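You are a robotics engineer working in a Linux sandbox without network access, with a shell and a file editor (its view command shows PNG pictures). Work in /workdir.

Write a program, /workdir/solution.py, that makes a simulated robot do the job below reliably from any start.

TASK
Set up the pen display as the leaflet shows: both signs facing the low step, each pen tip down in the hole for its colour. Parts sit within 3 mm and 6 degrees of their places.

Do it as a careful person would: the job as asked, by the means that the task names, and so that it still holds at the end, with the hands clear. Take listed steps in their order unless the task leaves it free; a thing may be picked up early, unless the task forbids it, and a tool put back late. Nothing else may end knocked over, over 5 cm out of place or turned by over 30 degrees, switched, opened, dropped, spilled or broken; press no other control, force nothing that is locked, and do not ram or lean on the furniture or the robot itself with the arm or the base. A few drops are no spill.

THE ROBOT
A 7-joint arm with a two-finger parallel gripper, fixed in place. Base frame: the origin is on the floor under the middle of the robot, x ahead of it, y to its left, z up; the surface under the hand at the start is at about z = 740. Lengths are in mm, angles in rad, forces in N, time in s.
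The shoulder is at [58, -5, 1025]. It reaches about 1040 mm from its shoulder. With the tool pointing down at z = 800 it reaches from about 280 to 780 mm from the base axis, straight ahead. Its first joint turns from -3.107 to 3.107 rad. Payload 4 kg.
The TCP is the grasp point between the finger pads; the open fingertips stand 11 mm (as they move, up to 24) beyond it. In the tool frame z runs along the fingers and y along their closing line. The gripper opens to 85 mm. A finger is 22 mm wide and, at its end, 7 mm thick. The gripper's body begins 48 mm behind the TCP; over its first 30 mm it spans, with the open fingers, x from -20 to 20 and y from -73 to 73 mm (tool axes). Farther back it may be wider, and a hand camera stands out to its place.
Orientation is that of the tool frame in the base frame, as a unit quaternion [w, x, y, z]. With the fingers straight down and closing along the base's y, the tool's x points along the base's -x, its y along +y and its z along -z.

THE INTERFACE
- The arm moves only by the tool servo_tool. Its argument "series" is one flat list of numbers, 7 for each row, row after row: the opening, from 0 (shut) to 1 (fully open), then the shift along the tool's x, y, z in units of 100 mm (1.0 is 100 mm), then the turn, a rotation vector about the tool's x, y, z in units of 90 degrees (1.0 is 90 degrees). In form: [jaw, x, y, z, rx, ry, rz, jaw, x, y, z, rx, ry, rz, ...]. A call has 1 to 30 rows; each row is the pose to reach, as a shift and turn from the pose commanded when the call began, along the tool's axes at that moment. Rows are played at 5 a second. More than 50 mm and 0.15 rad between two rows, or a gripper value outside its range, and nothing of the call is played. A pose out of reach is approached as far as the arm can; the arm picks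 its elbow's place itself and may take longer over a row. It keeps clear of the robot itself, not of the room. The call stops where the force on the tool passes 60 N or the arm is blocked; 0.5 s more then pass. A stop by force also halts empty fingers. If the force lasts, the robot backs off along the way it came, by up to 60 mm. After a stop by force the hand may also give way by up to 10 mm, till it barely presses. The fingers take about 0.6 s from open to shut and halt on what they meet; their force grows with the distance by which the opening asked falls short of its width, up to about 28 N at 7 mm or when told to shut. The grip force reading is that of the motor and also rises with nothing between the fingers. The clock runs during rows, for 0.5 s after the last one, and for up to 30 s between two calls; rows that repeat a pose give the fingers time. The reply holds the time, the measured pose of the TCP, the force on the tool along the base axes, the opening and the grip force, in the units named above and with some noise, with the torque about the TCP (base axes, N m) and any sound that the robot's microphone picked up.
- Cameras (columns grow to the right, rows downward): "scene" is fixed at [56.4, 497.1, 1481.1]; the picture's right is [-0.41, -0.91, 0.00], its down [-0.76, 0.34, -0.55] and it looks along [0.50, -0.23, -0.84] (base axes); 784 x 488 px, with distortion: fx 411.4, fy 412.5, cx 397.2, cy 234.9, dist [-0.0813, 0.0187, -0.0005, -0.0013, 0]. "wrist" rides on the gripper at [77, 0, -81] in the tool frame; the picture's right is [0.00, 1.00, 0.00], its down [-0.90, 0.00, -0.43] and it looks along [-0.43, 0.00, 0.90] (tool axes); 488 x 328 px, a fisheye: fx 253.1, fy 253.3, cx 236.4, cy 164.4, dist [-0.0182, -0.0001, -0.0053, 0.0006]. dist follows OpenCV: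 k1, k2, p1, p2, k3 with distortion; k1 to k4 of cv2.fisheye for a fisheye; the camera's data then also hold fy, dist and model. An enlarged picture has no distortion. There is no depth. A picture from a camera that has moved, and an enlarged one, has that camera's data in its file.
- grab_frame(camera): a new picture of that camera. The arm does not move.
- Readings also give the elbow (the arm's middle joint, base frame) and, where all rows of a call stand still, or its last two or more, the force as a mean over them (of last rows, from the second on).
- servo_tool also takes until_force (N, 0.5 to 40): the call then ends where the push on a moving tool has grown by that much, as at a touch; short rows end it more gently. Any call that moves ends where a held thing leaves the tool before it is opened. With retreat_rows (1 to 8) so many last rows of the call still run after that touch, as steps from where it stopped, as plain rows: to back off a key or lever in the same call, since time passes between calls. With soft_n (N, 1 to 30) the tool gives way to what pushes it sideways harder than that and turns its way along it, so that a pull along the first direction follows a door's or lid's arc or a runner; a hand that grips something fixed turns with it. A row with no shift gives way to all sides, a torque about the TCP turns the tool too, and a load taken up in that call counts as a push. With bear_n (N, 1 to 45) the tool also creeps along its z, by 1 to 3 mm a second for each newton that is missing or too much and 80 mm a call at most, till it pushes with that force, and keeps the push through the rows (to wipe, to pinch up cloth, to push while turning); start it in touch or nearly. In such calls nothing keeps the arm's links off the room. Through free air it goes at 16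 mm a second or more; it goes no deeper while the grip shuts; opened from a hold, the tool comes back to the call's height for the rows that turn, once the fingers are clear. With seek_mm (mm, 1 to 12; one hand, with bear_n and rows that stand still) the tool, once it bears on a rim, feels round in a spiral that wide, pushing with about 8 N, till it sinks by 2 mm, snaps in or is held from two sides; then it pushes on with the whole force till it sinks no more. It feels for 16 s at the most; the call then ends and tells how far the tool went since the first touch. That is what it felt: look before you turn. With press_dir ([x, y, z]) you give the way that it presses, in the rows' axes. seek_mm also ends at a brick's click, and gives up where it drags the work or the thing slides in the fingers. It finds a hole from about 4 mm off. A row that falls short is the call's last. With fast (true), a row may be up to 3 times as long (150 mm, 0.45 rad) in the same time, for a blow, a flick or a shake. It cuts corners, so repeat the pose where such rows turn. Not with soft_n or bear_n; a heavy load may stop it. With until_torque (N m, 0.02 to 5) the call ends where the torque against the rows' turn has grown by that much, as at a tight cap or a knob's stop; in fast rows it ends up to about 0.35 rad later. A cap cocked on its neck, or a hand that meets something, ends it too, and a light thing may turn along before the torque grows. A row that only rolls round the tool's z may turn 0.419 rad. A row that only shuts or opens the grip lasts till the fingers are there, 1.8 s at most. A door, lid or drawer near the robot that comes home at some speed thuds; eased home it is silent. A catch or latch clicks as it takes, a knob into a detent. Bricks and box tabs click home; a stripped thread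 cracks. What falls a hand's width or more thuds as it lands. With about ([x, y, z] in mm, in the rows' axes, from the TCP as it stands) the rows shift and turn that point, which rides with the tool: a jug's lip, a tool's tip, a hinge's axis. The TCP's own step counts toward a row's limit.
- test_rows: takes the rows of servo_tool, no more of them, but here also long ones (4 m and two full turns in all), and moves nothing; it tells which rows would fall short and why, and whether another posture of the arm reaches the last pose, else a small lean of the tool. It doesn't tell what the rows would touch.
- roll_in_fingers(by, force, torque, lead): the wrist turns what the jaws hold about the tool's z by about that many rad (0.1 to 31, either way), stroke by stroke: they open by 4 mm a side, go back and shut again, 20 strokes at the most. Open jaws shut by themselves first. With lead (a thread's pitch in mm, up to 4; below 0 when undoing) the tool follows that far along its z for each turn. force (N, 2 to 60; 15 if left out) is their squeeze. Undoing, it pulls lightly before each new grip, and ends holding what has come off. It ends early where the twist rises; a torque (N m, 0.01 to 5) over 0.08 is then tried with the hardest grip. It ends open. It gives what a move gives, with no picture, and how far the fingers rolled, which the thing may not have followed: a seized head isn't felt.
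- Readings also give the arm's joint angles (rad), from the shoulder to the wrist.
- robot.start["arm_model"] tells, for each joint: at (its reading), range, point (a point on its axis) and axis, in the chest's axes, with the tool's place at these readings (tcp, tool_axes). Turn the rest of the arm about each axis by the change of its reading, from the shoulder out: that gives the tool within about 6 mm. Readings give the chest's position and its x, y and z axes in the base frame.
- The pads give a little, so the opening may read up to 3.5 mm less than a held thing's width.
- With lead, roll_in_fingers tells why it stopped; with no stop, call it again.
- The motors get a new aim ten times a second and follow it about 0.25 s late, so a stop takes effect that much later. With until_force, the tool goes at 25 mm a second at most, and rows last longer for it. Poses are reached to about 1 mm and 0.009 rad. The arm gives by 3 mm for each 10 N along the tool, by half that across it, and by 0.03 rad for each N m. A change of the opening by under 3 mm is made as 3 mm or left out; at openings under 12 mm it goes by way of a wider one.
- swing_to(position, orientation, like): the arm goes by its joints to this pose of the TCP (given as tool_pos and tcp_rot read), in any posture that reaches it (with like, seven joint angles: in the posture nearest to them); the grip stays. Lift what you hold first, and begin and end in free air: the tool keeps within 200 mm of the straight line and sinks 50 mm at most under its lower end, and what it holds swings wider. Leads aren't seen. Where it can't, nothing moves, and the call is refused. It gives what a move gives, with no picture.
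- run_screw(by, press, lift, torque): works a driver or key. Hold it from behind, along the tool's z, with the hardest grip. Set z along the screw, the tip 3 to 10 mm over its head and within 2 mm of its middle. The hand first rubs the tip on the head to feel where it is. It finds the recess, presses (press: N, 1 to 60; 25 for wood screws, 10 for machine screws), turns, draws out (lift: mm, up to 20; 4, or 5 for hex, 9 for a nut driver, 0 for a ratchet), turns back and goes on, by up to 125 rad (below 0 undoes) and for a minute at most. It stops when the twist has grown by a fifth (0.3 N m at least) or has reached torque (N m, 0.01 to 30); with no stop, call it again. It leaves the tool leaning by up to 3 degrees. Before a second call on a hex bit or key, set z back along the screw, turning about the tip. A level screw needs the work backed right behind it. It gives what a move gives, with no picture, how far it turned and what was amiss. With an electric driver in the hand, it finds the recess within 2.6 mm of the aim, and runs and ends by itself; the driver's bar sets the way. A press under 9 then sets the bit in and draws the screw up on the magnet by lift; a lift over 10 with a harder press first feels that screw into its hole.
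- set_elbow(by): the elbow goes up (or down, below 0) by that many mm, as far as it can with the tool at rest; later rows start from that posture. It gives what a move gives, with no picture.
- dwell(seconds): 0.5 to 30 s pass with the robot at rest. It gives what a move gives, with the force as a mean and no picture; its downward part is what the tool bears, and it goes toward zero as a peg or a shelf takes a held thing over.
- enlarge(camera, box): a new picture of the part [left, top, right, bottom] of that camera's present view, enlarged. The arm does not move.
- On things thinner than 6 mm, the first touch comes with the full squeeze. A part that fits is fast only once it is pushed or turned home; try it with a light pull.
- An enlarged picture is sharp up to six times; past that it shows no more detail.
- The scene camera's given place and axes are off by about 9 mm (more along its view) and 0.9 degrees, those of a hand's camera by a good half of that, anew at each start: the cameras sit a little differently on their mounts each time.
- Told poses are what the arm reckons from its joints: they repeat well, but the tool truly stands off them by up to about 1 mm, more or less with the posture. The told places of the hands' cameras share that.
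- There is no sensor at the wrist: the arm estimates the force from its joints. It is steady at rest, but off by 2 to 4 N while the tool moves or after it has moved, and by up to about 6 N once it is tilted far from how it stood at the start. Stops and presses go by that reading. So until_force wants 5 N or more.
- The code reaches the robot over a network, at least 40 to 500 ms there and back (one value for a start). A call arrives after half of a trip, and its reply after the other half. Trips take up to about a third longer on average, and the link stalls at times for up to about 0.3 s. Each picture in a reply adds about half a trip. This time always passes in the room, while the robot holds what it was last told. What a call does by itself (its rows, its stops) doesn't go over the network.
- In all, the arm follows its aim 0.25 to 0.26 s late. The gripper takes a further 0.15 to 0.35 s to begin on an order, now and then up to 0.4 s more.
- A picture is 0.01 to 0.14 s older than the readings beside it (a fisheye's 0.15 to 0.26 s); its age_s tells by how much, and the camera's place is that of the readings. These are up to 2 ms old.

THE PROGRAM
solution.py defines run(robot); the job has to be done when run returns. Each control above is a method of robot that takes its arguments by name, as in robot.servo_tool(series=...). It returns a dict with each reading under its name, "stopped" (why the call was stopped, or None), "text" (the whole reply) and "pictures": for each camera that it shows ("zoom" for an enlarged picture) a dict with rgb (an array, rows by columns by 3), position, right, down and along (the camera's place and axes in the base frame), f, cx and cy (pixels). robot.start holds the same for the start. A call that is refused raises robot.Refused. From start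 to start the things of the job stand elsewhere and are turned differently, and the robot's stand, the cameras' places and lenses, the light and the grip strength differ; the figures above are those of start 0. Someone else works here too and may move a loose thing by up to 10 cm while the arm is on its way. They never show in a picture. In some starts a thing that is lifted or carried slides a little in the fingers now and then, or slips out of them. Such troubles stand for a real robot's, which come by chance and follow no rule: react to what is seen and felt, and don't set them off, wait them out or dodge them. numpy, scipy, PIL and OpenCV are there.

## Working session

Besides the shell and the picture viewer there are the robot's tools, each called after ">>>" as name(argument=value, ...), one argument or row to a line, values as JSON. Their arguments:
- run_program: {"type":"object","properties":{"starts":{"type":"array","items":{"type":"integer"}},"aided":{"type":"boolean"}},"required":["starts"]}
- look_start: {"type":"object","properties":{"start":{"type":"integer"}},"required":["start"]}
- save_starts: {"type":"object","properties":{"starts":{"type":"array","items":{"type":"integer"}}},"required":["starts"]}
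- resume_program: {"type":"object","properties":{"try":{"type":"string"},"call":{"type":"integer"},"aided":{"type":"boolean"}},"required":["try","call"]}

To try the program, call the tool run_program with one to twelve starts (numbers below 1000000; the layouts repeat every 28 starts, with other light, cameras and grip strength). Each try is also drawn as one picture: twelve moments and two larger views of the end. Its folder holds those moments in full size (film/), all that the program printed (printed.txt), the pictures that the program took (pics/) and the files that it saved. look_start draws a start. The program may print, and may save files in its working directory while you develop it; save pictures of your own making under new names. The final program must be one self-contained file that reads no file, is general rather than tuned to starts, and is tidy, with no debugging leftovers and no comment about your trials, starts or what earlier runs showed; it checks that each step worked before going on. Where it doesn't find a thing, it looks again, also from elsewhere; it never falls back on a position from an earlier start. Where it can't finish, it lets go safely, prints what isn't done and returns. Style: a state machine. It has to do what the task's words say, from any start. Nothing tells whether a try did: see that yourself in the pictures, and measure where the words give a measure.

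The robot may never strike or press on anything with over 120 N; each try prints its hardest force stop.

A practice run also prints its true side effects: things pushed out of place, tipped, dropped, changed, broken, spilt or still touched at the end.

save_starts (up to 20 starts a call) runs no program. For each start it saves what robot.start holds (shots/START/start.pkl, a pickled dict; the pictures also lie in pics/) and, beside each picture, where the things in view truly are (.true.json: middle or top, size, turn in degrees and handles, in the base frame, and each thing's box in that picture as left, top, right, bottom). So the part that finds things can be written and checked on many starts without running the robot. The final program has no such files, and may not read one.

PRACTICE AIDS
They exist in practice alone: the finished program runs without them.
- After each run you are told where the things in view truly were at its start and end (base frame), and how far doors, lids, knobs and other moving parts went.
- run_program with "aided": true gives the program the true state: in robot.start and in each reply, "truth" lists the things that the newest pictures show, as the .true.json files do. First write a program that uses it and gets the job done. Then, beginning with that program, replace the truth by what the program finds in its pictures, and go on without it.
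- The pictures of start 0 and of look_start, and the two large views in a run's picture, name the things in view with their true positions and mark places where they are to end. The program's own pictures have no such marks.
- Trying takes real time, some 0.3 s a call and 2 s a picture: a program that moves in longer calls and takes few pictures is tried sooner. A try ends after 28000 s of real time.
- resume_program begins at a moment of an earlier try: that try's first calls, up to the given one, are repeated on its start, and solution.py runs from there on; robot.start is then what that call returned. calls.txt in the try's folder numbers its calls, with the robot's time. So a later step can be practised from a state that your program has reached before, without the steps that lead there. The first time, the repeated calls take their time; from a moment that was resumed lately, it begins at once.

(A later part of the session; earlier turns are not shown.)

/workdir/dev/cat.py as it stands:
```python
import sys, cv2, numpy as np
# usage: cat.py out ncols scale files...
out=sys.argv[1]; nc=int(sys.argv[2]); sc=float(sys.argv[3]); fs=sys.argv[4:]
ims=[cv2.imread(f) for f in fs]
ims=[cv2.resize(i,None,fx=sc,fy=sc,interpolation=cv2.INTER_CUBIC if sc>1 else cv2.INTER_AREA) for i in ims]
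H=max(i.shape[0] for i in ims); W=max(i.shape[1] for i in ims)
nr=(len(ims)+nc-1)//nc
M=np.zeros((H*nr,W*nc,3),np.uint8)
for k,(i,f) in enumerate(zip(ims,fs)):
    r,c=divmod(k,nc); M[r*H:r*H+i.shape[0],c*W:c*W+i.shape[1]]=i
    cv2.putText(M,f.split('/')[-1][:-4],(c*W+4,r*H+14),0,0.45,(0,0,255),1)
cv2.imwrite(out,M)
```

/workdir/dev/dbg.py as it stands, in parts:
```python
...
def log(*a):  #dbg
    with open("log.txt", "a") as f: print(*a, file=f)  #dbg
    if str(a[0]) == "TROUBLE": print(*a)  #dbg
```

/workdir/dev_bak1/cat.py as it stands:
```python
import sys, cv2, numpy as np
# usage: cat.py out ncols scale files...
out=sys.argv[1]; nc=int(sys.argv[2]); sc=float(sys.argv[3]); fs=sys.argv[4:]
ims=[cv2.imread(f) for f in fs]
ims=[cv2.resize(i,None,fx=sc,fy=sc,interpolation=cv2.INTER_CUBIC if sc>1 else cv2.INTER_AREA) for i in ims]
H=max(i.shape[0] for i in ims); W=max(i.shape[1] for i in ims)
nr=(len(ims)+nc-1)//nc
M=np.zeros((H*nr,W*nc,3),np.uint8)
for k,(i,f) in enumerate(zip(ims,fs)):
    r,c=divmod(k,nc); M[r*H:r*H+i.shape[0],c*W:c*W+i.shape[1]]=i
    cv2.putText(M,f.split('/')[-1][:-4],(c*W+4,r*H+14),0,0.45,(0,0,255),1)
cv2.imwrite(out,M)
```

>>> run_program(
  starts=[2,3,4,6,7,8,9,10,11,12,13,14],
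)

```text
start 2: the program ran to its end; ended at 179 s after 66 calls; force stops 0; side effects: none; picture: runs/013_start2/film.png
truly, at the start (base frame, mm): resin base middle [332.0, 449.0, 752.0], turned 133.0 degrees; stepped side middle [184.0, 796.0, 846.0], turned -53.0 degrees; stepped side middle [229.0, 736.0, 846.0], turned -53.0 degrees; riser block middle [330.0, 651.0, 774.0], turned -64.0 degrees; pen rail middle [97.0, 637.0, 770.0], turned -53.0 degrees; pen rail middle [143.0, 672.0, 770.0], turned -53.0 degrees; header sign middle [666.0, 339.0, 775.0], turned -49.0 degrees; price sign middle [617.0, 296.0, 766.0], turned -49.0 degrees; green click pen middle [550.0, 160.0, 830.0], turned -49.0 degrees; blue click pen middle [556.0, 244.0, 830.0], turned -49.0 degrees; purple click pen middle [472.0, 248.0, 830.0], turned -49.0 degrees; red click pen middle [596.0, 197.0, 830.0], turned -49.0 degrees; gold click pen middle [516.0, 290.0, 830.0], turned -49.0 degrees; pink click pen middle [511.0, 205.0, 830.0], turned -49.0 degrees; pen and sign board middle [587.0, 270.0, 769.0], turned -49.0 degrees
truly, at the end (base frame, mm): resin base middle [332.0, 449.0, 752.0], turned 133.0 degrees; stepped side middle [280.0, 503.0, 852.0], turned 133.0 degrees; stepped side middle [383.0, 394.0, 852.0], turned 133.0 degrees; riser block middle [330.0, 651.0, 774.0], turned -64.0 degrees; pen rail middle [97.0, 637.0, 770.0], turned -53.0 degrees; pen rail middle [143.0, 672.0, 770.0], turned -53.0 degrees; header sign middle [666.0, 339.0, 775.0], turned -49.0 degrees; price sign middle [617.0, 296.0, 766.0], turned -49.0 degrees; blue click pen middle [556.0, 244.0, 830.0], turned -49.0 degrees; red click pen middle [596.0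, 197.0, 830.0], turned -49.0 degrees; stand parts board middle [184.0, 702.0, 753.0], turned -53.0 degrees; pen display leaflet middle [651.0, 598.0, 873.0], turned -42.0 degrees
TROUBLE the riser is not where it was riser 177.0 52.0 None

start 3: the program ran to its end; ended at 503 s after 254 calls; force stops 0; side effects: none; picture: runs/013_start3/film.png
truly, at the start (base frame, mm): resin base middle [430.0, 335.0, 752.0], turned -112.0 degrees; stepped side middle [268.0, 667.0, 846.0], turned -53.0 degrees; stepped side middle [313.0, 607.0, 846.0], turned -53.0 degrees; riser block middle [373.0, 514.0, 777.0], turned -140.0 degrees; pen rail middle [182.0, 508.0, 770.0], turned -53.0 degrees; pen rail middle [227.0, 542.0, 770.0], turned -53.0 degrees; header sign middle [742.0, 205.0, 775.0], turned -45.0 degrees; price sign middle [697.0, 159.0, 766.0], turned -45.0 degrees; green click pen middle [639.0, 18.0, 830.0], turned -45.0 degrees; blue click pen middle [639.0, 103.0, 830.0], turned -45.0 degrees; purple click pen middle [555.0, 101.0, 830.0], turned -45.0 degrees; red click pen middle [682.0, 58.0, 830.0], turned -45.0 degrees; gold click pen middle [596.0, 146.0, 830.0], turned -45.0 degrees; pink click pen middle [596.0, 61.0, 830.0], turned -45.0 degrees; stand parts board middle [268.0, 573.0, 753.0], turned -53.0 degrees
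truly, at the end (base frame, mm): resin base middle [430.0, 335.0, 752.0], turned -112.0 degrees; stepped side middle [403.0, 264.0, 852.0], turned -112.0 degrees; stepped side middle [459.0, 404.0, 852.0], turned -112.0 degrees; riser block middle [452.0, 326.0, 777.0], turned -112.0 degrees; pen rail middle [409.0, 342.0, 816.0], turned -112.0 degrees; pen rail middle [451.0, 326.0, 848.0], turned -112.0 degrees; header sign middle [482.0, 314.0, 953.0], turned -112.0 degrees; price sign middle [380.0, 354.0, 784.0], turned -112.0 degrees; green click pen middle [465.0, 362.0, 862.0], turned 68.0 degrees; blue click pen middle [451.0, 327.0, 862.0], turned 68.0 degrees; purple click pen middle [438.0, 288.0, 862.0], turned 68.0 degrees; red click pen middle [425.0, 377.0, 830.0], turned 68.0 degrees; gold click pen middle [411.0, 343.0, 830.0], turned 68.0 degrees; pink click pen middle [396.0, 305.0, 830.0], turned 68.0 degrees

start 4: the program ran to its end; ended at 548 s after 261 calls; force stops 0; side effects: none; picture: runs/013_start4/film.png
truly, at the start (base frame, mm): resin base middle [508.0, 13.0, 752.0], turned -97.0 degrees; stepped side middle [556.0, 379.0, 846.0], turned -107.0 degrees; stepped side middle [534.0, 307.0, 846.0], turned -107.0 degrees; riser block middle [510.0, 235.0, 777.0], turned 12.0 degrees; pen rail middle [377.0, 355.0, 770.0], turned -107.0 degrees; pen rail middle [432.0, 338.0, 770.0], turned -107.0 degrees; header sign middle [564.0, -253.0, 775.0], turned -87.0 degrees; price sign middle [499.0, -256.0, 766.0], turned -87.0 degrees; green click pen middle [362.0, -323.0, 830.0], turned -87.0 degrees; blue click pen middle [418.0, -260.0, 830.0], turned -87.0 degrees; purple click pen middle [354.0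, -206.0, 830.0], turned -87.0 degrees; red click pen middle [421.0, -322.0, 830.0], turned -87.0 degrees; gold click pen middle [415.0, -200.0, 830.0], turned -87.0 degrees; pink click pen middle [358.0, -263.0, 830.0], turned -87.0 degrees; pen and sign board middle [459.0, -259.0, 769.0], turned -87.0 degrees; pen display leaflet middle [773.0, -65.0, 873.0], turned -90.0 degrees
truly, at the end (base frame, mm): resin base middle [508.0, 13.0, 752.0], turned -97.0 degrees; stepped side middle [500.0, -62.0, 852.0], turned -97.0 degrees; stepped side middle [518.0, 87.0, 852.0], turned -97.0 degrees; riser block middle [532.0, 10.0, 777.0], turned 83.0 degrees; pen rail middle [486.0, 16.0, 816.0], turned -97.0 degrees; pen rail middle [532.0, 10.0, 848.0], turned -97.0 degrees; header sign middle [565.0, 6.0, 953.0], turned -97.0 degrees; price sign middle [455.0, 19.0, 784.0], turned -97.0 degrees; green click pen middle [535.0, 49.0, 862.0], turned 83.0 degrees; blue click pen middle [533.0, 9.0, 862.0], turned 83.0 degrees; purple click pen middle [528.0, -31.0, 862.0], turned 83.0 degrees; red click pen middle [489.0, 57.0, 830.0], turned 84.0 degrees; gold click pen middle [485.0, 18.0, 830.0], turned 84.0 degrees; pink click pen middle [480.0, -25.0, 830.0], turned 83.0 degrees; pen display leaflet middle [773.0, -65.0, 873.0], turned -90.0 degrees

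start 6: the program ran to its end; ended at 530 s after 253 calls; force stops 0; side effects: none; picture: runs/013_start6/film.png
truly, at the start (base frame, mm): resin base middle [451.0, 375.0, 752.0], turned 139.0 degrees; stepped side middle [185.0, 641.0, 846.0], turned -37.0 degrees; stepped side middle [245.0, 596.0, 846.0], turned -37.0 degrees; riser block middle [310.0, 531.0, 777.0], turned 7.0 degrees; pen rail middle [145.0, 465.0, 770.0], turned -37.0 degrees; pen rail middle [180.0, 511.0, 770.0], turned -37.0 degrees; header sign middle [707.0, 240.0, 775.0], turned -45.0 degrees; price sign middle [661.0, 194.0, 766.0], turned -45.0 degrees; green click pen middle [603.0, 54.0, 830.0], turned -45.0 degrees; blue click pen middle [603.0, 138.0, 830.0], turned -45.0 degrees; purple click pen middle [520.0, 136.0, 830.0], turned -45.0 degrees; red click pen middle [647.0, 94.0, 830.0], turned -45.0 degrees; gold click pen middle [561.0, 181.0, 830.0], turned -45.0 degrees; pink click pen middle [561.0, 96.0, 830.0], turned -45.0 degrees; pen and sign board middle [633.0, 166.0, 769.0], turned -45.0 degrees; pen display leaflet middle [642.0, 573.0, 873.0], turned -52.0 degrees
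truly, at the end (base frame, mm): resin base middle [451.0, 375.0, 752.0], turned 139.0 degrees; stepped side middle [394.0, 423.0, 852.0], turned 139.0 degrees; stepped side middle [507.0, 325.0, 852.0], turned 139.0 degrees; riser block middle [435.0, 357.0, 777.0], turned -41.0 degrees; pen rail middle [465.0, 391.0, 816.0], turned -41.0 degrees; pen rail middle [435.0, 357.0, 848.0], turned -41.0 degrees; header sign middle [413.0, 332.0, 953.0], turned 139.0 degrees; price sign middle [487.0, 415.0, 784.0], turned 139.0 degrees; green click pen middle [463.0, 330.0, 862.0], turned -41.0 degrees; blue click pen middle [433.0, 356.0, 862.0], turned -41.0 degrees; purple click pen middle [404.0, 382.0, 862.0], turned -41.0 degrees; red click pen middle [495.0, 363.0, 830.0], turned -41.0 degrees; gold click pen middle [466.0, 390.0, 830.0], turned -41.0 degrees; pink click pen middle [433.0, 418.0, 830.0], turned -41.0 degrees; pen display leaflet middle [642.0, 573.0, 873.0], turned -52.0 degrees

start 7: the program ran to its end; ended at 539 s after 254 calls; force stops 0; side effects: none; picture: runs/013_start7/film.png
truly, at the start (base frame, mm): resin base middle [362.0, 298.0, 752.0], turned 161.0 degrees; stepped side middle [188.0, 619.0, 846.0], turned -45.0 degrees; stepped side middle [241.0, 566.0, 846.0], turned -45.0 degrees; riser block middle [293.0, 520.0, 777.0], turned 45.0 degrees; pen rail middle [125.0, 450.0, 770.0], turned -45.0 degrees; pen rail middle [165.0, 491.0, 770.0], turned -45.0 degrees; header sign middle [684.0, 209.0, 775.0], turned -49.0 degrees; price sign middle [635.0, 166.0, 766.0], turned -49.0 degrees; green click pen middle [568.0, 29.0, 830.0], turned -49.0 degrees; blue click pen middle [574.0, 114.0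, 830.0], turned -49.0 degrees; purple click pen middle [490.0, 117.0, 830.0], turned -49.0 degrees; red click pen middle [615.0, 66.0, 830.0], turned -49.0 degrees; gold click pen middle [534.0, 159.0, 830.0], turned -49.0 degrees; pink click pen middle [529.0, 74.0, 830.0], turned -49.0 degrees; stand parts board middle [202.0, 527.0, 753.0], turned -45.0 degrees; pen display leaflet middle [563.0, 617.0, 873.0], turned -57.0 degrees
truly, at the end (base frame, mm): resin base middle [362.0, 298.0, 752.0], turned 161.0 degrees; stepped side middle [291.0, 321.0, 852.0], turned 161.0 degrees; stepped side middle [433.0, 272.0, 852.0], turned 161.0 degrees; riser block middle [354.0, 275.0, 777.0], turned -19.0 degrees; pen rail middle [370.0, 319.0, 816.0], turned -19.0 degrees; pen rail middle [355.0, 275.0, 848.0], turned -19.0 degrees; header sign middle [343.0, 244.0, 953.0], turned 161.0 degrees; price sign middle [379.0, 348.0, 784.0], turned 161.0 degrees; green click pen middle [391.0, 261.0, 862.0], turned -19.0 degrees; blue click pen middle [355.0, 276.0, 862.0], turned -19.0 degrees; purple click pen middle [317.0, 289.0, 862.0], turned -18.0 degrees; red click pen middle [408.0, 307.0, 830.0], turned -19.0 degrees; gold click pen middle [370.0, 320.0, 830.0], turned -19.0 degrees; pink click pen middle [333.0, 332.0, 830.0], turned -19.0 degrees

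start 8: the program ran to its end; ended at 315 s after 165 calls; force stops 0; side effects: pd price is still touched; picture: runs/013_start8/film.png
truly, at the start (base frame, mm): resin base middle [475.0, 106.0, 752.0], turned -96.0 degrees; stepped side middle [538.0, 444.0, 846.0], turned -93.0 degrees; stepped side middle [534.0, 369.0, 846.0], turned -93.0 degrees; riser block middle [535.0, 299.0, 777.0], turned -3.0 degrees; pen rail middle [370.0, 376.0, 770.0], turned -93.0 degrees; pen rail middle [427.0, 374.0, 770.0], turned -93.0 degrees; header sign middle [570.0, -180.0, 775.0], turned -90.0 degrees; price sign middle [505.0, -180.0, 766.0], turned -90.0 degrees; green click pen middle [365.0, -239.0, 830.0], turned -90.0 degrees; blue click pen middle [425.0, -179.0, 830.0], turned -90.0 degrees; purple click pen middle [364.0, -121.0, 830.0], turned -90.0 degrees; red click pen middle [424.0, -241.0, 830.0], turned -90.0 degrees; gold click pen middle [425.0, -119.0, 830.0], turned -90.0 degrees; pink click pen middle [365.0, -179.0, 830.0], turned -90.0 degrees; pen and sign board middle [465.0, -180.0, 769.0], turned -90.0 degrees; pen display leaflet middle [791.0, 56.0, 873.0], turned -74.0 degrees
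truly, at the end (base frame, mm): resin base middle [475.0, 106.0, 752.0], turned -96.0 degrees; stepped side middle [468.0, 32.0, 852.0], turned -96.0 degrees; stepped side middle [485.0, 181.0, 852.0], turned -96.0 degrees; riser block middle [499.0, 103.0, 777.0], turned 84.0 degrees; pen rail middle [454.0, 109.0, 816.0], turned -96.0 degrees; pen rail middle [499.0, 104.0, 848.0], turned -96.0 degrees; header sign middle [570.0, -180.0, 775.0], turned -90.0 degrees; price sign middle [421.0, 113.0, 816.0], turned -96.0 degrees; green click pen middle [364.0, -239.0, 830.0], turned -90.0 degrees; blue click pen middle [424.0, -179.0, 830.0], turned -90.0 degrees; purple click pen middle [364.0, -121.0, 830.0], turned -90.0 degrees; red click pen middle [424.0, -241.0, 830.0], turned -90.0 degrees; gold click pen middle [424.0, -119.0, 830.0], turned -90.0 degrees; pink click pen middle [364.0, -179.0, 830.0], turned -90.0 degrees; stand parts board middle [478.0, 371.0, 753.0], turned -93.0 degrees; pen and sign board middle [465.0, -180.0, 769.0], turned -90.0 degrees
TROUBLE it does not go in price sign 314.4 3.9 None

start 9: the program ran to its end; ended at 487 s after 274 calls; force stops 0; side effects: pd purple is still touched; picture: runs/013_start9/film.png
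truly, at the start (base frame, mm): resin base middle [355.0, 366.0, 752.0], turned 18.0 degrees; stepped side middle [133.0, 646.0, 846.0], turned -48.0 degrees; stepped side middle [183.0, 590.0, 846.0], turned -48.0 degrees; riser block middle [233.0, 540.0, 777.0], turned 42.0 degrees; pen rail middle [61.0, 481.0, 770.0], turned -48.0 degrees; pen rail middle [103.0, 519.0, 770.0], turned -48.0 degrees; header sign middle [645.0, 243.0, 775.0], turned -46.0 degrees; price sign middle [598.0, 199.0, 766.0], turned -46.0 degrees; green click pen middle [537.0, 59.0, 830.0], turned -46.0 degrees; blue click pen middle [539.0, 144.0, 830.0], turned -46.0 degrees; purple click pen middle [456.0, 143.0, 830.0], turned -46.0 degrees; red click pen middle [582.0, 98.0, 830.0], turned -46.0 degrees; gold click pen middle [498.0, 187.0, 830.0], turned -46.0 degrees; pink click pen middle [496.0, 102.0, 830.0], turned -46.0 degrees; stand parts board middle [141.0, 553.0, 753.0], turned -48.0 degrees; pen and sign board middle [569.0, 171.0, 769.0], turned -46.0 degrees
truly, at the end (base frame, mm): resin base middle [355.0, 366.0, 752.0], turned 18.0 degrees; stepped side middle [426.0, 390.0, 852.0], turned 18.0 degrees; stepped side middle [283.0, 345.0, 852.0], turned 18.0 degrees; riser block middle [347.0, 389.0, 777.0], turned 18.0 degrees; pen rail middle [361.0, 346.0, 816.0], turned -162.0 degrees; pen rail middle [347.0, 389.0, 848.0], turned -162.0 degrees; header sign middle [338.0, 421.0, 953.0], turned 18.0 degrees; price sign middle [371.0, 315.0, 784.0], turned 18.0 degrees; green click pen middle [311.0, 376.0, 862.0], turned -72.0 degrees; blue click pen middle [345.0, 390.0, 862.0], turned -72.0 degrees; purple click pen middle [385.0, 401.0, 907.0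], turned -73.0 degrees; red click pen middle [582.0, 98.0, 830.0], turned -46.0 degrees; gold click pen middle [498.0, 187.0, 830.0], turned -46.0 degrees; pink click pen middle [497.0, 103.0, 830.0], turned -46.0 degrees; pen display leaflet middle [641.0, 548.0, 873.0], turned -32.0 degrees; stand parts board middle [141.0, 553.0, 753.0], turned -48.0 degrees
TROUBLE it does not go in purple pen 486.3 9.1 None

start 10: the program ran to its end; ended at 588 s after 254 calls; force stops 0; side effects: none; picture: runs/013_start10/film.png
truly, at the start (base frame, mm): resin base middle [254.0, 414.0, 752.0], turned 10.0 degrees; stepped side middle [89.0, 745.0, 846.0], turned -50.0 degrees; stepped side middle [137.0, 687.0, 846.0], turned -50.0 degrees; riser block middle [185.0, 636.0, 777.0], turned 40.0 degrees; pen rail middle [12.0, 582.0, 770.0], turned -50.0 degrees; pen rail middle [55.0, 618.0, 770.0], turned -50.0 degrees; header sign middle [562.0, 305.0, 775.0], turned -49.0 degrees; price sign middle [513.0, 262.0, 766.0], turned -49.0 degrees; green click pen middle [445.0, 126.0, 830.0], turned -49.0 degrees; blue click pen middle [451.0, 211.0, 830.0], turned -49.0 degrees; purple click pen middle [368.0, 214.0, 830.0], turned -49.0 degrees; red click pen middle [492.0, 163.0, 830.0], turned -49.0 degrees; gold click pen middle [412.0, 256.0, 830.0], turned -49.0 degrees; pink click pen middle [406.0, 171.0, 830.0], turned -49.0 degrees; stand parts board middle [94.0, 651.0, 753.0], turned -50.0 degrees
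truly, at the end (base frame, mm): resin base middle [254.0, 414.0, 752.0], turned 10.0 degrees; stepped side middle [328.0, 428.0, 852.0], turned 10.0 degrees; stepped side middle [180.0, 403.0, 852.0], turned 10.0 degrees; riser block middle [250.0, 438.0, 777.0], turned 10.0 degrees; pen rail middle [257.0, 392.0, 816.0], turned -170.0 degrees; pen rail middle [250.0, 438.0, 848.0], turned -170.0 degrees; header sign middle [244.0, 470.0, 953.0], turned 10.0 degrees; price sign middle [263.0, 361.0, 784.0], turned 10.0 degrees; green click pen middle [210.0, 432.0, 862.0], turned -80.0 degrees; blue click pen middle [252.0, 437.0, 862.0], turned -80.0 degrees; purple click pen middle [289.0, 443.0, 862.0], turned -81.0 degrees; red click pen middle [220.0, 385.0, 830.0], turned -80.0 degrees; gold click pen middle [256.0, 393.0, 830.0], turned -80.0 degrees; pink click pen middle [296.0, 400.0, 830.0], turned -80.0 degrees

start 11: the program ran to its end; ended at 499 s after 260 calls; force stops 0; side effects: none; picture: runs/013_start11/film.png
truly, at the start (base frame, mm): resin base middle [401.0, 333.0, 752.0], turned -23.0 degrees; stepped side middle [233.0, 665.0, 846.0], turned -46.0 degrees; stepped side middle [284.0, 611.0, 846.0], turned -46.0 degrees; riser block middle [336.0, 563.0, 777.0], turned 44.0 degrees; pen rail middle [166.0, 498.0, 770.0], turned -46.0 degrees; pen rail middle [207.0, 537.0, 770.0], turned -46.0 degrees; header sign middle [718.0, 248.0, 775.0], turned -46.0 degrees; price sign middle [672.0, 203.0, 766.0], turned -46.0 degrees; green click pen middle [612.0, 63.0, 830.0], turned -46.0 degrees; blue click pen middle [613.0, 148.0, 830.0], turned -46.0 degrees; purple click pen middle [529.0, 147.0, 830.0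], turned -46.0 degrees; red click pen middle [656.0, 103.0, 830.0], turned -46.0 degrees; gold click pen middle [571.0, 191.0, 830.0], turned -46.0 degrees; pink click pen middle [570.0, 106.0, 830.0], turned -46.0 degrees; pen and sign board middle [643.0, 175.0, 769.0], turned -46.0 degrees; stand parts board middle [244.0, 572.0, 753.0], turned -46.0 degrees
truly, at the end (base frame, mm): resin base middle [401.0, 333.0, 752.0], turned -23.0 degrees; stepped side middle [470.0, 305.0, 852.0], turned -23.0 degrees; stepped side middle [332.0, 363.0, 852.0], turned -23.0 degrees; riser block middle [410.0, 355.0, 777.0], turned -22.0 degrees; pen rail middle [393.0, 313.0, 816.0], turned -23.0 degrees; pen rail middle [410.0, 355.0, 848.0], turned -23.0 degrees; header sign middle [423.0, 386.0, 953.0], turned -23.0 degrees; price sign middle [380.0, 283.0, 784.0], turned -23.0 degrees; green click pen middle [373.0, 372.0, 862.0], turned -113.0 degrees; blue click pen middle [411.0, 354.0, 862.0], turned -113.0 degrees; purple click pen middle [448.0, 338.0, 862.0], turned -112.0 degrees; red click pen middle [357.0, 328.0, 830.0], turned -113.0 degrees; gold click pen middle [394.0, 314.0, 830.0], turned -113.0 degrees; pink click pen middle [432.0, 298.0, 830.0], turned -112.0 degrees

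start 12: the program ran to its end; ended at 612 s after 285 calls; force stops 0; side effects: none; picture: runs/013_start12/film.png
truly, at the start (base frame, mm): resin base middle [364.0, 321.0, 752.0], turned 79.0 degrees; stepped side middle [190.0, 633.0, 846.0], turned -45.0 degrees; stepped side middle [243.0, 580.0, 846.0], turned -45.0 degrees; riser block middle [295.0, 533.0, 777.0], turned 45.0 degrees; pen rail middle [126.0, 465.0, 770.0], turned -45.0 degrees; pen rail middle [167.0, 505.0, 770.0], turned -45.0 degrees; header sign middle [657.0, 210.0, 775.0], turned -48.0 degrees; price sign middle [608.0, 166.0, 766.0], turned -48.0 degrees; green click pen middle [543.0, 29.0, 830.0], turned -48.0 degrees; blue click pen middle [548.0, 113.0, 830.0], turned -48.0 degrees; purple click pen middle [464.0, 116.0, 830.0], turned -48.0 degrees; red click pen middle [589.0, 66.0, 830.0], turned -48.0 degrees; gold click pen middle [508.0, 158.0, 830.0], turned -48.0 degrees; pink click pen middle [503.0, 74.0, 830.0], turned -48.0 degrees; stand parts board middle [203.0, 540.0, 753.0], turned -45.0 degrees; pen display leaflet middle [607.0, 520.0, 873.0], turned -40.0 degrees
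truly, at the end (base frame, mm): resin base middle [364.0, 321.0, 752.0], turned 79.0 degrees; stepped side middle [377.0, 395.0, 852.0], turned 79.0 degrees; stepped side middle [349.0, 248.0, 852.0], turned 79.0 degrees; riser block middle [340.0, 326.0, 777.0], turned 79.0 degrees; pen rail middle [385.0, 317.0, 816.0], turned -101.0 degrees; pen rail middle [340.0, 326.0, 848.0], turned -101.0 degrees; header sign middle [308.0, 333.0, 953.0], turned 79.0 degrees; price sign middle [416.0, 311.0, 784.0], turned 79.0 degrees; green click pen middle [334.0, 288.0, 862.0], turned -11.0 degrees; blue click pen middle [338.0, 325.0, 862.0], turned -10.0 degrees; purple click pen middle [348.0, 363.0, 862.0], turned -11.0 degrees; red click pen middle [378.0, 276.0, 830.0], turned -10.0 degrees; gold click pen middle [384.0, 319.0, 830.0], turned -11.0 degrees; pink click pen middle [391.0, 358.0, 830.0], turned -11.0 degrees; pen display leaflet middle [607.0, 520.0, 873.0], turned -40.0 degrees; pen and sign board middle [579.0, 139.0, 769.0], turned -48.0 degrees

start 13: the program ran to its end; ended at 494 s after 257 calls; force stops 0; side effects: none; picture: runs/013_start13/film.png
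truly, at the start (base frame, mm): resin base middle [458.0, 382.0, 752.0], turned 75.0 degrees; stepped side middle [258.0, 694.0, 846.0], turned -44.0 degrees; stepped side middle [311.0, 641.0, 846.0], turned -44.0 degrees; riser block middle [364.0, 595.0, 777.0], turned 46.0 degrees; pen rail middle [197.0, 524.0, 770.0], turned -44.0 degrees; pen rail middle [237.0, 565.0, 770.0], turned -44.0 degrees; header sign middle [758.0, 278.0, 775.0], turned -47.0 degrees; price sign middle [711.0, 234.0, 766.0], turned -47.0 degrees; green click pen middle [649.0, 95.0, 830.0], turned -47.0 degrees; blue click pen middle [651.0, 180.0, 830.0], turned -47.0 degrees; purple click pen middle [568.0, 180.0, 830.0], turned -47.0 degrees; red click pen middle [694.0, 134.0, 830.0], turned -47.0 degrees; gold click pen middle [610.0, 224.0, 830.0], turned -47.0 degrees; pink click pen middle [608.0, 139.0, 830.0], turned -47.0 degrees; pen and sign board middle [682.0, 207.0, 769.0], turned -47.0 degrees
truly, at the end (base frame, mm): resin base middle [458.0, 382.0, 752.0], turned 75.0 degrees; stepped side middle [477.0, 454.0, 852.0], turned 75.0 degrees; stepped side middle [437.0, 310.0, 852.0], turned 75.0 degrees; riser block middle [435.0, 388.0, 777.0], turned 75.0 degrees; pen rail middle [478.0, 376.0, 816.0], turned -105.0 degrees; pen rail middle [435.0, 388.0, 848.0], turned -106.0 degrees; header sign middle [403.0, 397.0, 953.0], turned 75.0 degrees; price sign middle [510.0, 368.0, 784.0], turned 75.0 degrees; green click pen middle [423.0, 352.0, 862.0], turned -15.0 degrees; blue click pen middle [433.0, 387.0, 862.0], turned -15.0 degrees; purple click pen middle [447.0, 426.0, 862.0], turned -15.0 degrees; red click pen middle [469.0, 338.0, 830.0],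 turned -16.0 degrees; gold click pen middle [477.0, 377.0, 830.0], turned -16.0 degrees; pink click pen middle [488.0, 415.0, 830.0], turned -15.0 degrees; pen display leaflet middle [658.0, 668.0, 873.0], turned -36.0 degrees

start 14: the program ran to its end; ended at 149 s after 65 calls; force stops 0; side effects: none; picture: runs/013_start14/film.png
truly, at the start (base frame, mm): resin base middle [454.0, 455.0, 752.0], turned -127.0 degrees; stepped side middle [211.0, 776.0, 846.0], turned -44.0 degrees; stepped side middle [265.0, 724.0, 846.0], turned -44.0 degrees; riser block middle [322.0, 602.0, 775.0], turned -40.0 degrees; pen rail middle [151.0, 606.0, 770.0], turned -44.0 degrees; pen rail middle [190.0, 647.0, 770.0], turned -44.0 degrees; header sign middle [703.0, 301.0, 775.0], turned -45.0 degrees; price sign middle [656.0, 255.0, 766.0], turned -45.0 degrees; green click pen middle [597.0, 115.0, 830.0], turned -45.0 degrees; blue click pen middle [598.0, 200.0, 830.0], turned -45.0 degrees; purple click pen middle [514.0, 198.0, 830.0], turned -45.0 degrees; red click pen middle [641.0, 155.0, 830.0], turned -45.0 degrees; gold click pen middle [556.0, 242.0, 830.0], turned -45.0 degrees; pink click pen middle [555.0, 158.0, 830.0], turned -45.0 degrees
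truly, at the end (base frame, mm): resin base middle [454.0, 455.0, 752.0], turned -127.0 degrees; stepped side middle [410.0, 395.0, 852.0], turned -127.0 degrees; stepped side middle [500.0, 515.0, 852.0], turned -127.0 degrees; riser block middle [322.0, 602.0, 775.0], turned -40.0 degrees; pen rail middle [151.0, 606.0, 770.0], turned -44.0 degrees; pen rail middle [190.0, 647.0, 770.0], turned -44.0 degrees; header sign middle [703.0, 301.0, 775.0], turned -45.0 degrees; price sign middle [656.0, 255.0, 766.0], turned -45.0 degrees; green click pen middle [597.0, 115.0, 830.0], turned -45.0 degrees; blue click pen middle [598.0, 200.0, 830.0], turned -45.0 degrees; purple click pen middle [514.0, 198.0, 830.0], turned -45.0 degrees; red click pen middle [641.0, 155.0, 830.0], turned -45.0 degrees; gold click pen middle [556.0, 242.0, 830.0], turned -45.0 degrees; pink click pen middle [555.0, 158.0, 830.0], turned -45.0 degrees; stand parts board middle [226.0, 684.0, 753.0], turned -44.0 degrees; pen display leaflet middle [675.0, 629.0, 873.0], turned -51.0 degrees
TROUBLE the riser is not where it was riser 148.1 52.1 None
```

```bash
cd /workdir; cat > dev/summ.py <<'E'
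import sys,re,glob,numpy as np
from collections import Counter
def vec(l): return np.array(l[l.index('[')+1:l.index(']')].split(),float)
for d in sorted(glob.glob(f'/workdir/runs/{sys.argv[1]}_start*'),key=lambda s:int(s.split('start')[1])):
    L=open(d+'/log.txt').read().split('\n'); state=''; att=Counter(); notes=[]
    for l in L:
        if re.match(r'\[\d+\] ',l):
            state=l
            if ' insert ' in l: att[l.split(' insert ')[1]]+=1
        elif l.startswith('  part'):
            v=vec(l)
            nxt=l.split(']')[1].split()
            if (np.abs(v[:3]).max()>2.5 or np.abs(v[3:]).max()>0.04) and float(nxt[0])>0.6: notes.append(f'{state} {v[:3].round(1)} {v[3:].round(2)} {nxt[0]}')
        elif l.startswith('  holder'):
            v=vec(l)
            if np.abs(v[:3]).max()>1.8 or float(l.split(']')[1].split()[0])<0.65: notes.append(state+l)
        elif 'TROUBLE' in l or 'miss' in l: notes.append(l)
        elif l.startswith('  print') and len(sys.argv)>2: notes.append(' '.join(f'{float(x):.3f}' for x in l.split()[1:]))
    print(d.split('/')[-1],{k:v for k,v in att.items() if v>1})
    for n in notes[:14]: print('    ',n[:150])
E
python3 dev/summ.py 013 p
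```

```text
013_start2 {}
     0.012 0.059
     0.008 0.085
     [72] find_riser   holder parts board [ 1.003  2.04  -0.217 -0.001  0.001 -0.   ] 0.88 1238
     TROUBLE the riser is not where it was riser 177.0 52.0 None
013_start3 {}
     0.005 0.041
     0.006 0.065
     [123] insert right side [0.2 0.  3.3] [ 0.02 -0.    0.  ] 0.79
     [242] insert price sign [ 0.8 -0.3  2.8] [-0.   -0.04 -0.  ] 0.9
013_start4 {'price sign': 2}
     0.005 0.050
     0.005 0.071
     [310] insert header sign [-4.1 -0.1  2.1] [0.   0.01 0.  ] 0.86
013_start6 {}
     0.012 0.038
     0.011 0.063
013_start7 {}
     0.017 0.034
     0.014 0.052
     [102] insert left side [ 0.1 -1.2  3.9] [ 0.01  0.   -0.  ] 0.61
     [140] insert right side [1.  3.  1.4] [ 0.06 -0.01 -0.  ] 0.7
     [275] insert price sign [-3.9  1.   4.5] [0.01 0.03 0.  ] 0.71
     [327] check header sign [-3.5 -0.6  1.9] [ 0.   -0.08  0.  ] 0.83
013_start8 {'price sign': 7}
     0.007 0.041
     0.006 0.061
     TROUBLE it does not go in price sign 314.4 3.9 None
013_start9 {'right side': 7, 'purple pen': 7}
     0.015 0.039
     0.012 0.065
     [100] insert left side [-0.2 -2.4 -2.1] [-0.07  0.    0.  ] 0.91
     [147] insert right side [0.1 1.7 3.6] [ 0.05 -0.    0.  ] 0.76
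     [169] insert right side [-0.  -1.8 -2.1] [-0.04  0.   -0.  ] 0.8
     [179] insert right side [-0.2 -1.2 -3.6] [-0.07  0.   -0.  ] 0.85
     [278] insert high rail [ 0.3 -0.1 -2.7] [-0.   -0.02  0.  ] 0.75
     [440] insert purple pen  holder base [-1.874  0.224 -0.098 -0.    -0.     0.001] 0.67 841
     TROUBLE it does not go in purple pen 486.3 9.1 None
013_start10 {}
     [34] read_pen_board   holder pen board [ 0.568 -1.815  0.416 -0.001  0.001 -0.002] 0.9 729
     0.011 0.054
     0.008 0.077
     [69] find_riser   holder parts board [ 0.522  2.338  0.087  0.001 -0.     0.002] 0.85 1189
013_start11 {'price sign': 2}
     0.008 0.043
     0.007 0.066
013_start12 {'header sign': 6}
     0.009 0.039
     0.008 0.064
013_start13 {}
     0.007 0.035
     0.016 0.058
013_start14 {}
     0.015 0.043
     0.011 0.071
     TROUBLE the riser is not where it was riser 148.1 52.1 None
```

```bash
cd /workdir/runs; sed -n '/approach purple/,$p' 013_start9/log.txt | cut -c1-130 | head -32; echo ------8; sed -n '/insert price/,$p' 013_start8/log.txt | grep "down\|seen" | cut -c1-130; echo -----9 side; sed -n '/approach right/,/approach riser/p' 013_start9/log.txt | grep "down\|seen\|grip\|lifted\|hover" | cut -c1-130; echo ---12;  sed -n '/approach header/,/approach green/p' 013_start12/log.txt | grep "down\|seen\|grip\|lifted\|hover" | cut -c1-130; for s in 2 14; do grep "riser \[" 013_start$s/log.txt; tail -4 013_start$s/log.txt; done
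```

```text
[412] approach purple pen
  grasp [   0.     4.7   11.3    1.5 -137.2]
  way 20.7 level 1012
  holder pen board [-0.181  0.68  -0.035  0.001  0.    -0.   ] 0.97 467
[419] take purple pen
  grip 11.2 [0.2 1.2 0. ] [ 0.275 -0.055  0.265 -0.001 -0.002  0.007]
  lifted 11.2 [-0.3  0.7 -1.8] None
[426] carry purple pen
  way 20.1 level 1012
[432] insert purple pen
  holder base [ 0.193 -0.138  0.01   0.    -0.     0.001] 0.86 1089
  hover [ 0.069 -1.466 65.537 -0.004  0.002 -0.002] [0.3 0.2 0.2]
  down  [-0.972  2.096 22.241  0.01  -0.     0.   ] [ 0.669 -0.532  1.3  ] stopped in row 14: the force o
  seen  [-0.972  2.096 22.241  0.01  -0.     0.   ]
[440] insert purple pen
  holder base [-1.874  0.224 -0.098 -0.    -0.     0.001] 0.67 841
  hover [-0.586 -0.062 66.535 -0.003  0.003  0.004] [0.7 0.1 0. ]
  down  [-0.429  0.474 24.336 -0.001  0.004  0.004] [ 0.002 -0.316  0.6  ] stopped in row 14: the force o
  seen  [-0.429  0.474 24.336 -0.001  0.004  0.004]
[448] insert purple pen
  holder base [ 1.461 -0.056 -0.176  0.    -0.001 -0.001] 0.87 1085
  hover [ 0.367 -0.033 65.109  0.002 -0.003 -0.002] [0.  0.3 0.1]
  down  [-0.334  1.85  24.912  0.007  0.    -0.002] [-0.313 -0.319  1.3  ] stopped in row 13: the force o
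  seen  [-0.334  1.85  24.912  0.007  0.    -0.002]
[456] insert purple pen
  holder base [ 0.177 -0.178  0.108  0.    -0.001  0.   ] 0.88 1099
  hover [-0.556  0.382 66.304 -0.006  0.001 -0.002] [ 0.  -0.5  0. ]
  down  [-0.847  1.899 25.304  0.007  0.    -0.002] [0.09  0.602 0.9  ] stopped in row 14: the force o
  seen  [-0.847  1.899 25.304  0.007  0.    -0.002]
[463] insert purple pen
  holder base [-0.24   0.016 -0.023  0.    -0.001 -0.   ] 0.87 1101
  hover [-0.272 -0.584 65.228 -0.006  0.003  0.008] [ 0.2  0.5 -0.6]
------8
  down  [-0.806 -0.185  9.516  0.005 -0.002 -0.003] [-2.045 -0.623 -1.   ] stopped in row 10: the force o
  seen  [-0.706 -0.124  9.399  0.006 -0.    -0.002]
  down  [-0.754 -0.746  9.779 -0.003  0.004 -0.003] [-1.33  -1.653 -0.6  ] stopped in row 11: the force o
  seen  [-0.608 -0.841  9.686 -0.003  0.003 -0.005]
  down  [ 0.046 -0.467  8.695  0.007 -0.003 -0.   ] [-1.374 -2.162 -1.7  ] stopped in row 11: the force o
  seen  [-0.064 -0.444  8.567  0.008 -0.003 -0.002]
  down  [-0.307 -0.601  8.895  0.006 -0.001 -0.002] [-0.896 -1.003 -1.3  ] stopped in row 11: the force o
  seen  [-0.339 -0.461  8.648  0.006  0.001 -0.001]
  down  [-0.143 -0.493  9.16   0.006  0.001 -0.002] [ 0.12  -1.093 -2.5  ] stopped in row 11: the force o
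  seen  [-0.113 -0.487  8.892  0.005  0.001 -0.003]
  down  [-0.216 -0.976  9.396 -0.001  0.003 -0.003] [-0.763 -0.385 -1.1  ] stopped in row 11: the force o
  seen  [-0.679 -0.926  9.259 -0.     0.005 -0.002]
  down  [ 0.096 -0.591  8.845  0.003 -0.002 -0.003] [-0.289 -1.038 -1.7  ] stopped in row 11: the force o
  seen  [-0.03  -0.842  8.94   0.002 -0.001 -0.004]
-----9 side
  grip 6.1 [ 0.4 -0.3 -0.7] [-0.014  0.197 -0.208  0.001 -0.002 -0.001]
  lifted 6.1 [ 0.2 -0.2 -1.7] None
  hover [-0.047 -0.011 16.786  0.007  0.001 -0.001] [ 2.  -0.2 -0.4]
  down  [ 0.086  0.332 15.126  0.004  0.001 -0.001] [ 0.103 -0.979  1.2  ] stopped in row 5: the force on
  seen  [ 0.157  0.155 15.261  0.002  0.001 -0.   ]
  hover [-0.343 -0.3   16.504 -0.004 -0.002 -0.   ] [ 1.1 -0.7 -0.4]
  down  [-0.408 -0.174 14.604 -0.004 -0.002 -0.   ] [ 0.923 -0.719  0.7  ] stopped in row 5: the force on
  seen  [-0.323 -0.487 14.628 -0.008 -0.    -0.001]
  hover [-0.375 -0.515 16.578  0.001  0.007 -0.003] [ 1.5  0.2 -0.9]
  down  [-0.466  0.11  15.018 -0.002  0.007 -0.003] [ 0.728 -0.025  0.2  ] stopped in row 5: the force on
  seen  [-0.305 -0.115 15.057 -0.003  0.006 -0.002]
  hover [ 0.048 -0.278 17.111  0.    -0.    -0.   ] [ 0.5 -0.1 -1. ]
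  down  [ 0.043 -0.193 15.021  0.001  0.002 -0.   ] [0.187 0.255 0.2  ] stopped in row 5: the force on
  seen  [-0.044 -0.484 14.884  0.002  0.002  0.001]
  hover [-0.321 -0.436 16.492 -0.001  0.002  0.001] [ 0.9  0.  -1.2]
  down  [-0.068 -0.076 15.282 -0.002 -0.001  0.001] [ 0.448 -0.565 -0.7  ] stopped in row 5: the force on
  seen  [-0.041 -0.637 15.054 -0.     0.001  0.001]
  hover [ 0.064 -0.088 16.525  0.     0.003  0.   ] [-0.7 -0.3 -0.7]
  down  [-0.065  0.163 14.825  0.     0.003  0.   ] [-0.534 -0.353 -0.6  ] stopped in row 5: the force on
  seen  [ 0.018  0.361 15.005  0.     0.003  0.001]
  hover [-0.016 -0.118 17.133 -0.002 -0.001  0.002] [ 0.9 -0.1 -1.3]
  down  [-0.022  0.065 -0.356 -0.006  0.001  0.004] [-1.055  1.287  4.2  ] None
  seen  [-0.153 -0.497 -0.322 -0.011  0.002  0.003]
---12
  grip 4.0 [-1.   1.9  1.1] [-0.03  -0.801  0.106  0.    -0.003 -0.001]
  lifted 4.0 [-0.5  0.2 -2.1] None
  hover [-0.038 -0.002 29.186  0.003 -0.003  0.004] [0.6 1.3 0.5]
  down  [ 0.26  -0.469  4.846 -0.001  0.003  0.004] [0.281 0.664 0.6  ] stopped in row 16: the force o
  seen  [ 1.061 -0.604  4.661 -0.001  0.004  0.004]
  hover [ 0.06   0.459 28.822  0.002 -0.005 -0.006] [-0.4  1.   0. ]
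  down  [ 0.649 -0.161  4.612  0.001  0.003 -0.   ] [ 1.45  -0.133  2.3  ] stopped in row 16: the force o
  seen  [0.829 0.017 4.433 0.001 0.005 0.001]
  hover [ 0.913 -0.019 28.474 -0.007  0.001  0.001] [-0.1  1.8 -0.8]
  down  [-0.063 -0.444  3.794 -0.     0.003  0.002] [ 0.136 -0.178  0.5  ] stopped in row 15: the force o
  seen  [ 0.25  -0.416  3.671 -0.     0.005  0.001]
  hover [ 0.016 -0.461 29.64   0.006  0.001  0.002] [-1.2  1.4 -0.5]
  down  [ 1.264 -0.394  3.417 -0.001 -0.001  0.002] [-0.401  1.044  0.1  ] stopped in row 17: the force o
  seen  [ 1.041 -0.664  3.293 -0.001  0.001  0.   ]
  hover [ 0.805 -0.243 28.916  0.     0.003  0.001] [-2.2  0.4  0.5]
  down  [-0.43  -0.354  3.299 -0.001  0.002  0.001] [ 1.291 -0.366  0.   ] stopped in row 17: the force o
  seen  [-0.329 -0.487  3.155 -0.001  0.003  0.   ]
  hover [-0.1   -0.716 28.945 -0.009 -0.002  0.001] [-0.4  0.3 -0.2]
  down  [ 0.536 -0.158  2.896  0.001  0.004  0.001] [0.473 0.191 2.   ] stopped in row 17: the force o
  seen  [ 0.447 -0.154  2.776  0.001  0.005  0.001]
  riser [329.799 646.849 757.647   0.029   0.03    1.957] 0.87 159
  way 19.9 level 875
  part [ 2.497 -0.851 -0.232  0.001  0.003  0.058] 0.33 62
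  part [ 1.882 -1.102 -1.653  0.001  0.002  0.062] 0.42 73
TROUBLE the riser is not where it was riser 177.0 52.0 None
  riser [358.293 576.351 739.901  -0.04   -0.139   2.395] 0.89 132
  way 19.2 level 876
  part [-0.861 -0.614  0.216  0.001 -0.    -0.009] 0.33 56
  part [-0.834 -0.539  0.724  0.001  0.003 -0.01 ] 0.33 57
TROUBLE the riser is not where it was riser 148.1 52.1 None
```

```bash
cd /workdir/runs; ls 013_start9/pics/*.png | tail -32 | sed 's/.*\///' | tr '\n' ' '; echo; ls 013_start2/pics/*.png | sed 's/.*\///' | tr '\n' ' '; echo; ls 013_start14/pics/*.png | sed 's/.*\///' | tr '\n' ' '
```

```text
237_zoom.png 240_zoom.png 241_zoom.png 249_zoom.png 250_zoom.png 253_zoom.png 256_zoom.png 259_zoom.png 260_zoom.png 268_zoom.png 269_zoom.png 272_zoom.png 274_zoom.png 275_zoom.png 279_zoom.png 281_zoom.png 282_zoom.png 285_zoom.png 287_zoom.png 288_zoom.png 291_zoom.png 293_zoom.png 294_zoom.png 297_zoom.png 300_zoom.png 301_zoom.png 304_zoom.png 306_zoom.png 307_zoom.png 310_zoom.png 312_wrist.png 313_scene.png 
000_scene.png 000_wrist.png 004_wrist.png 005_zoom.png 008_wrist.png 009_zoom.png 012_wrist.png 013_zoom.png 015_zoom.png 018_zoom.png 021_zoom.png 025_zoom.png 029_zoom.png 033_zoom.png 034_wrist.png 040_zoom.png 049_zoom.png 050_zoom.png 054_zoom.png 058_zoom.png 062_zoom.png 071_zoom.png 072_zoom.png 075_zoom.png 079_zoom.png 083_zoom.png 084_wrist.png 085_scene.png 
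000_scene.png 000_wrist.png 004_wrist.png 005_zoom.png 008_wrist.png 009_zoom.png 012_wrist.png 013_zoom.png 015_zoom.png 018_zoom.png 021_zoom.png 025_zoom.png 029_zoom.png 033_zoom.png 034_wrist.png 040_zoom.png 049_zoom.png 050_zoom.png 054_zoom.png 057_zoom.png 061_zoom.png 070_zoom.png 071_zoom.png 074_zoom.png 078_zoom.png 080_zoom.png 082_wrist.png 083_scene.png 
```

```bash
cd /workdir/runs; python3 /workdir/dev/cat.py /workdir/dev/a.png 4 0.8 013_start9/pics/{249,268,272,306}_zoom.png 013_start2/pics/{034_wrist,083_zoom}.png 013_start14/pics/{034_wrist,080_zoom}.png
```

```text
(no output)
```

View /workdir/dev/a.png

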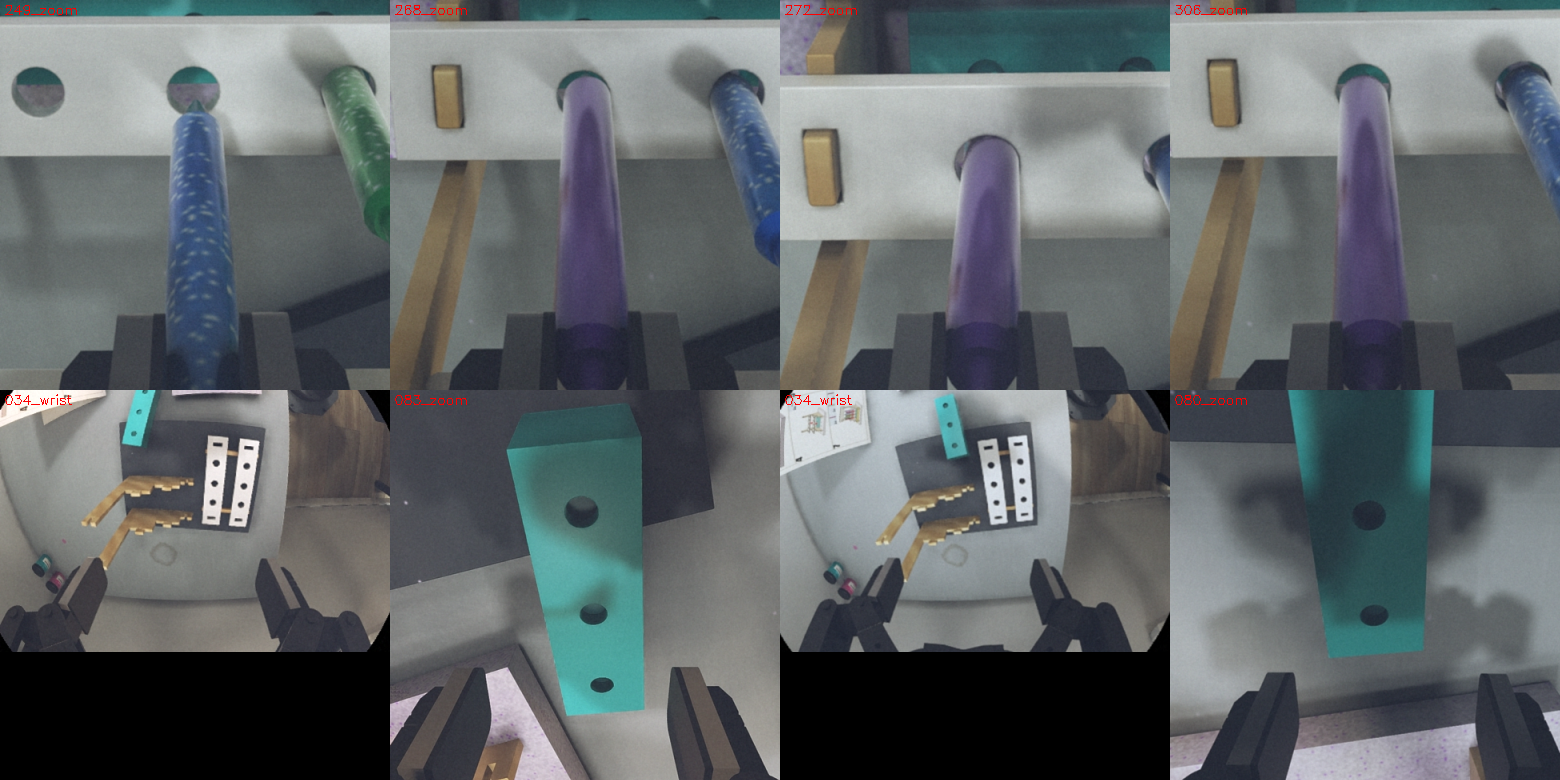

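```bash
cd /workdir; cat > dev/downs.py <<'E'
import sys,re,glob,numpy as np
def vec(l): return np.array(l[l.index('[')+1:l.index(']')].split(),float)
for d in sorted(glob.glob(f'/workdir/runs/{sys.argv[1]}_start*'),key=lambda s:int(s.split('start')[1])):
    L=open(d+'/log.txt').read().split('\n'); out=[]; name=''; first=False
    for l in L:
        if re.match(r'\[\d+\] carry',l): out.append(' |'+l.split(' carry ')[1][:2]+':'); first=True
        elif l.startswith('  part') and first and 'pen' not in out[-1]:
            v=vec(l); out.append(f'({v[2]:.1f})'); first=False
        elif l.startswith('  down'):
            first=False; out.append(f'{vec(l)[2]:.1f}'+('s' if 'stopped' in l else '')+' ')
    print(d.split('_')[-1],''.join(out))
E
python3 dev/downs.py 013
```

```text
start2  |le:(0.2)-1.3  |ri:(0.5)0.0 
start3  |le:(0.1)-0.4  |ri:(0.4)-0.2  |ri:(-0.1)0.0  |lo:(0.0)-0.0  |hi:(-0.0)0.2  |pr:(0.3)5.5  |he:(0.3)0.5  |gr:2.6  |bl:2.1  |pu:1.6  |re:1.4  |go:2.0  |pi:1.9 
start4  |le:(0.0)0.0  |ri:(0.3)-0.3  |ri:(-0.1)0.1  |lo:(-0.2)-0.7  |hi:(0.1)0.2  |pr:(-0.1)9.4s 7.4  |he:(0.2)0.3  |gr:2.1  |bl:2.1  |pu:1.2  |re:1.7  |go:2.0  |pi:1.9 
start6  |le:(0.4)-0.2  |ri:(0.3)0.0  |ri:(-0.3)-0.1  |lo:(0.3)-0.3  |hi:(0.0)-0.3  |pr:(0.1)5.6  |he:(0.2)0.6  |gr:2.0  |bl:1.6  |pu:1.7  |re:1.3  |go:1.8  |pi:1.2 
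start7  |le:(0.5)-0.3  |ri:(0.2)-0.2  |ri:(-0.3)0.2  |lo:(0.2)-0.3  |hi:(0.2)0.3  |pr:(0.4)6.4  |he:(0.5)0.1  |gr:1.9  |bl:2.2  |pu:2.3  |re:2.0  |go:1.8  |pi:1.7 
start8  |le:(0.0)-0.4  |ri:(0.4)0.1  |ri:(-0.0)0.9  |lo:(-0.3)-0.6  |hi:(-0.2)-0.2  |pr:(-0.1)9.5s 9.8s 8.7s 8.9s 9.2s 9.4s 8.8s 
start9  |le:(0.3)-0.6  |ri:(-0.0)15.1s 14.6s 15.0s 15.0s 15.3s 14.8s -0.4  |ri:(-1.3)0.1  |lo:(-0.1)-0.5  |hi:(-2.3)0.1  |pr:(-0.1)7.0  |he:(-0.2)0.2  |gr:2.0  |bl:1.6  |pu:22.2s 24.3s 24.9s 25.3s 25.3s 25.5s 26.1s 
start10  |le:(0.1)-0.5  |ri:(0.2)0.1  |ri:(-0.3)0.0  |lo:(-0.6)-0.8  |hi:(0.4)0.7  |pr:(-0.2)7.6  |he:(-0.0)-0.0  |gr:1.0  |bl:2.3  |pu:2.1  |re:1.8  |go:1.5  |pi:2.3 
start11  |le:(0.1)-0.8  |ri:(0.2)-0.6  |ri:(-0.0)-0.0  |lo:(0.3)-0.1  |hi:(-0.2)-0.4  |pr:(-0.0)8.6s 6.1  |he:(-0.1)-0.1  |gr:1.4  |bl:2.4  |pu:2.5  |re:2.2  |go:2.0  |pi:1.7 
start12  |le:(0.4)-0.2  |ri:(0.6)0.1  |ri:(-0.0)0.2  |lo:(0.0)-0.4  |hi:(-0.1)-0.2  |pr:(-0.0)7.5  |he:(-0.1)4.8s 4.6s 3.8s 3.4s 3.3s 2.9s  |gr:2.1  |bl:2.1  |pu:1.7  |re:1.9  |go:2.7  |pi:2.8 
start13  |le:(-0.0)-0.1  |ri:(-0.2)-0.4  |ri:(-0.5)-0.1  |lo:(0.3)0.1  |hi:(0.0)-0.3  |pr:(0.1)6.4  |he:(-0.3)0.0  |gr:2.1  |bl:1.8  |pu:2.0  |re:1.7  |go:2.7  |pi:2.3 
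start14  |le:(0.6)0.4  |ri:(0.8)-0.2 
```

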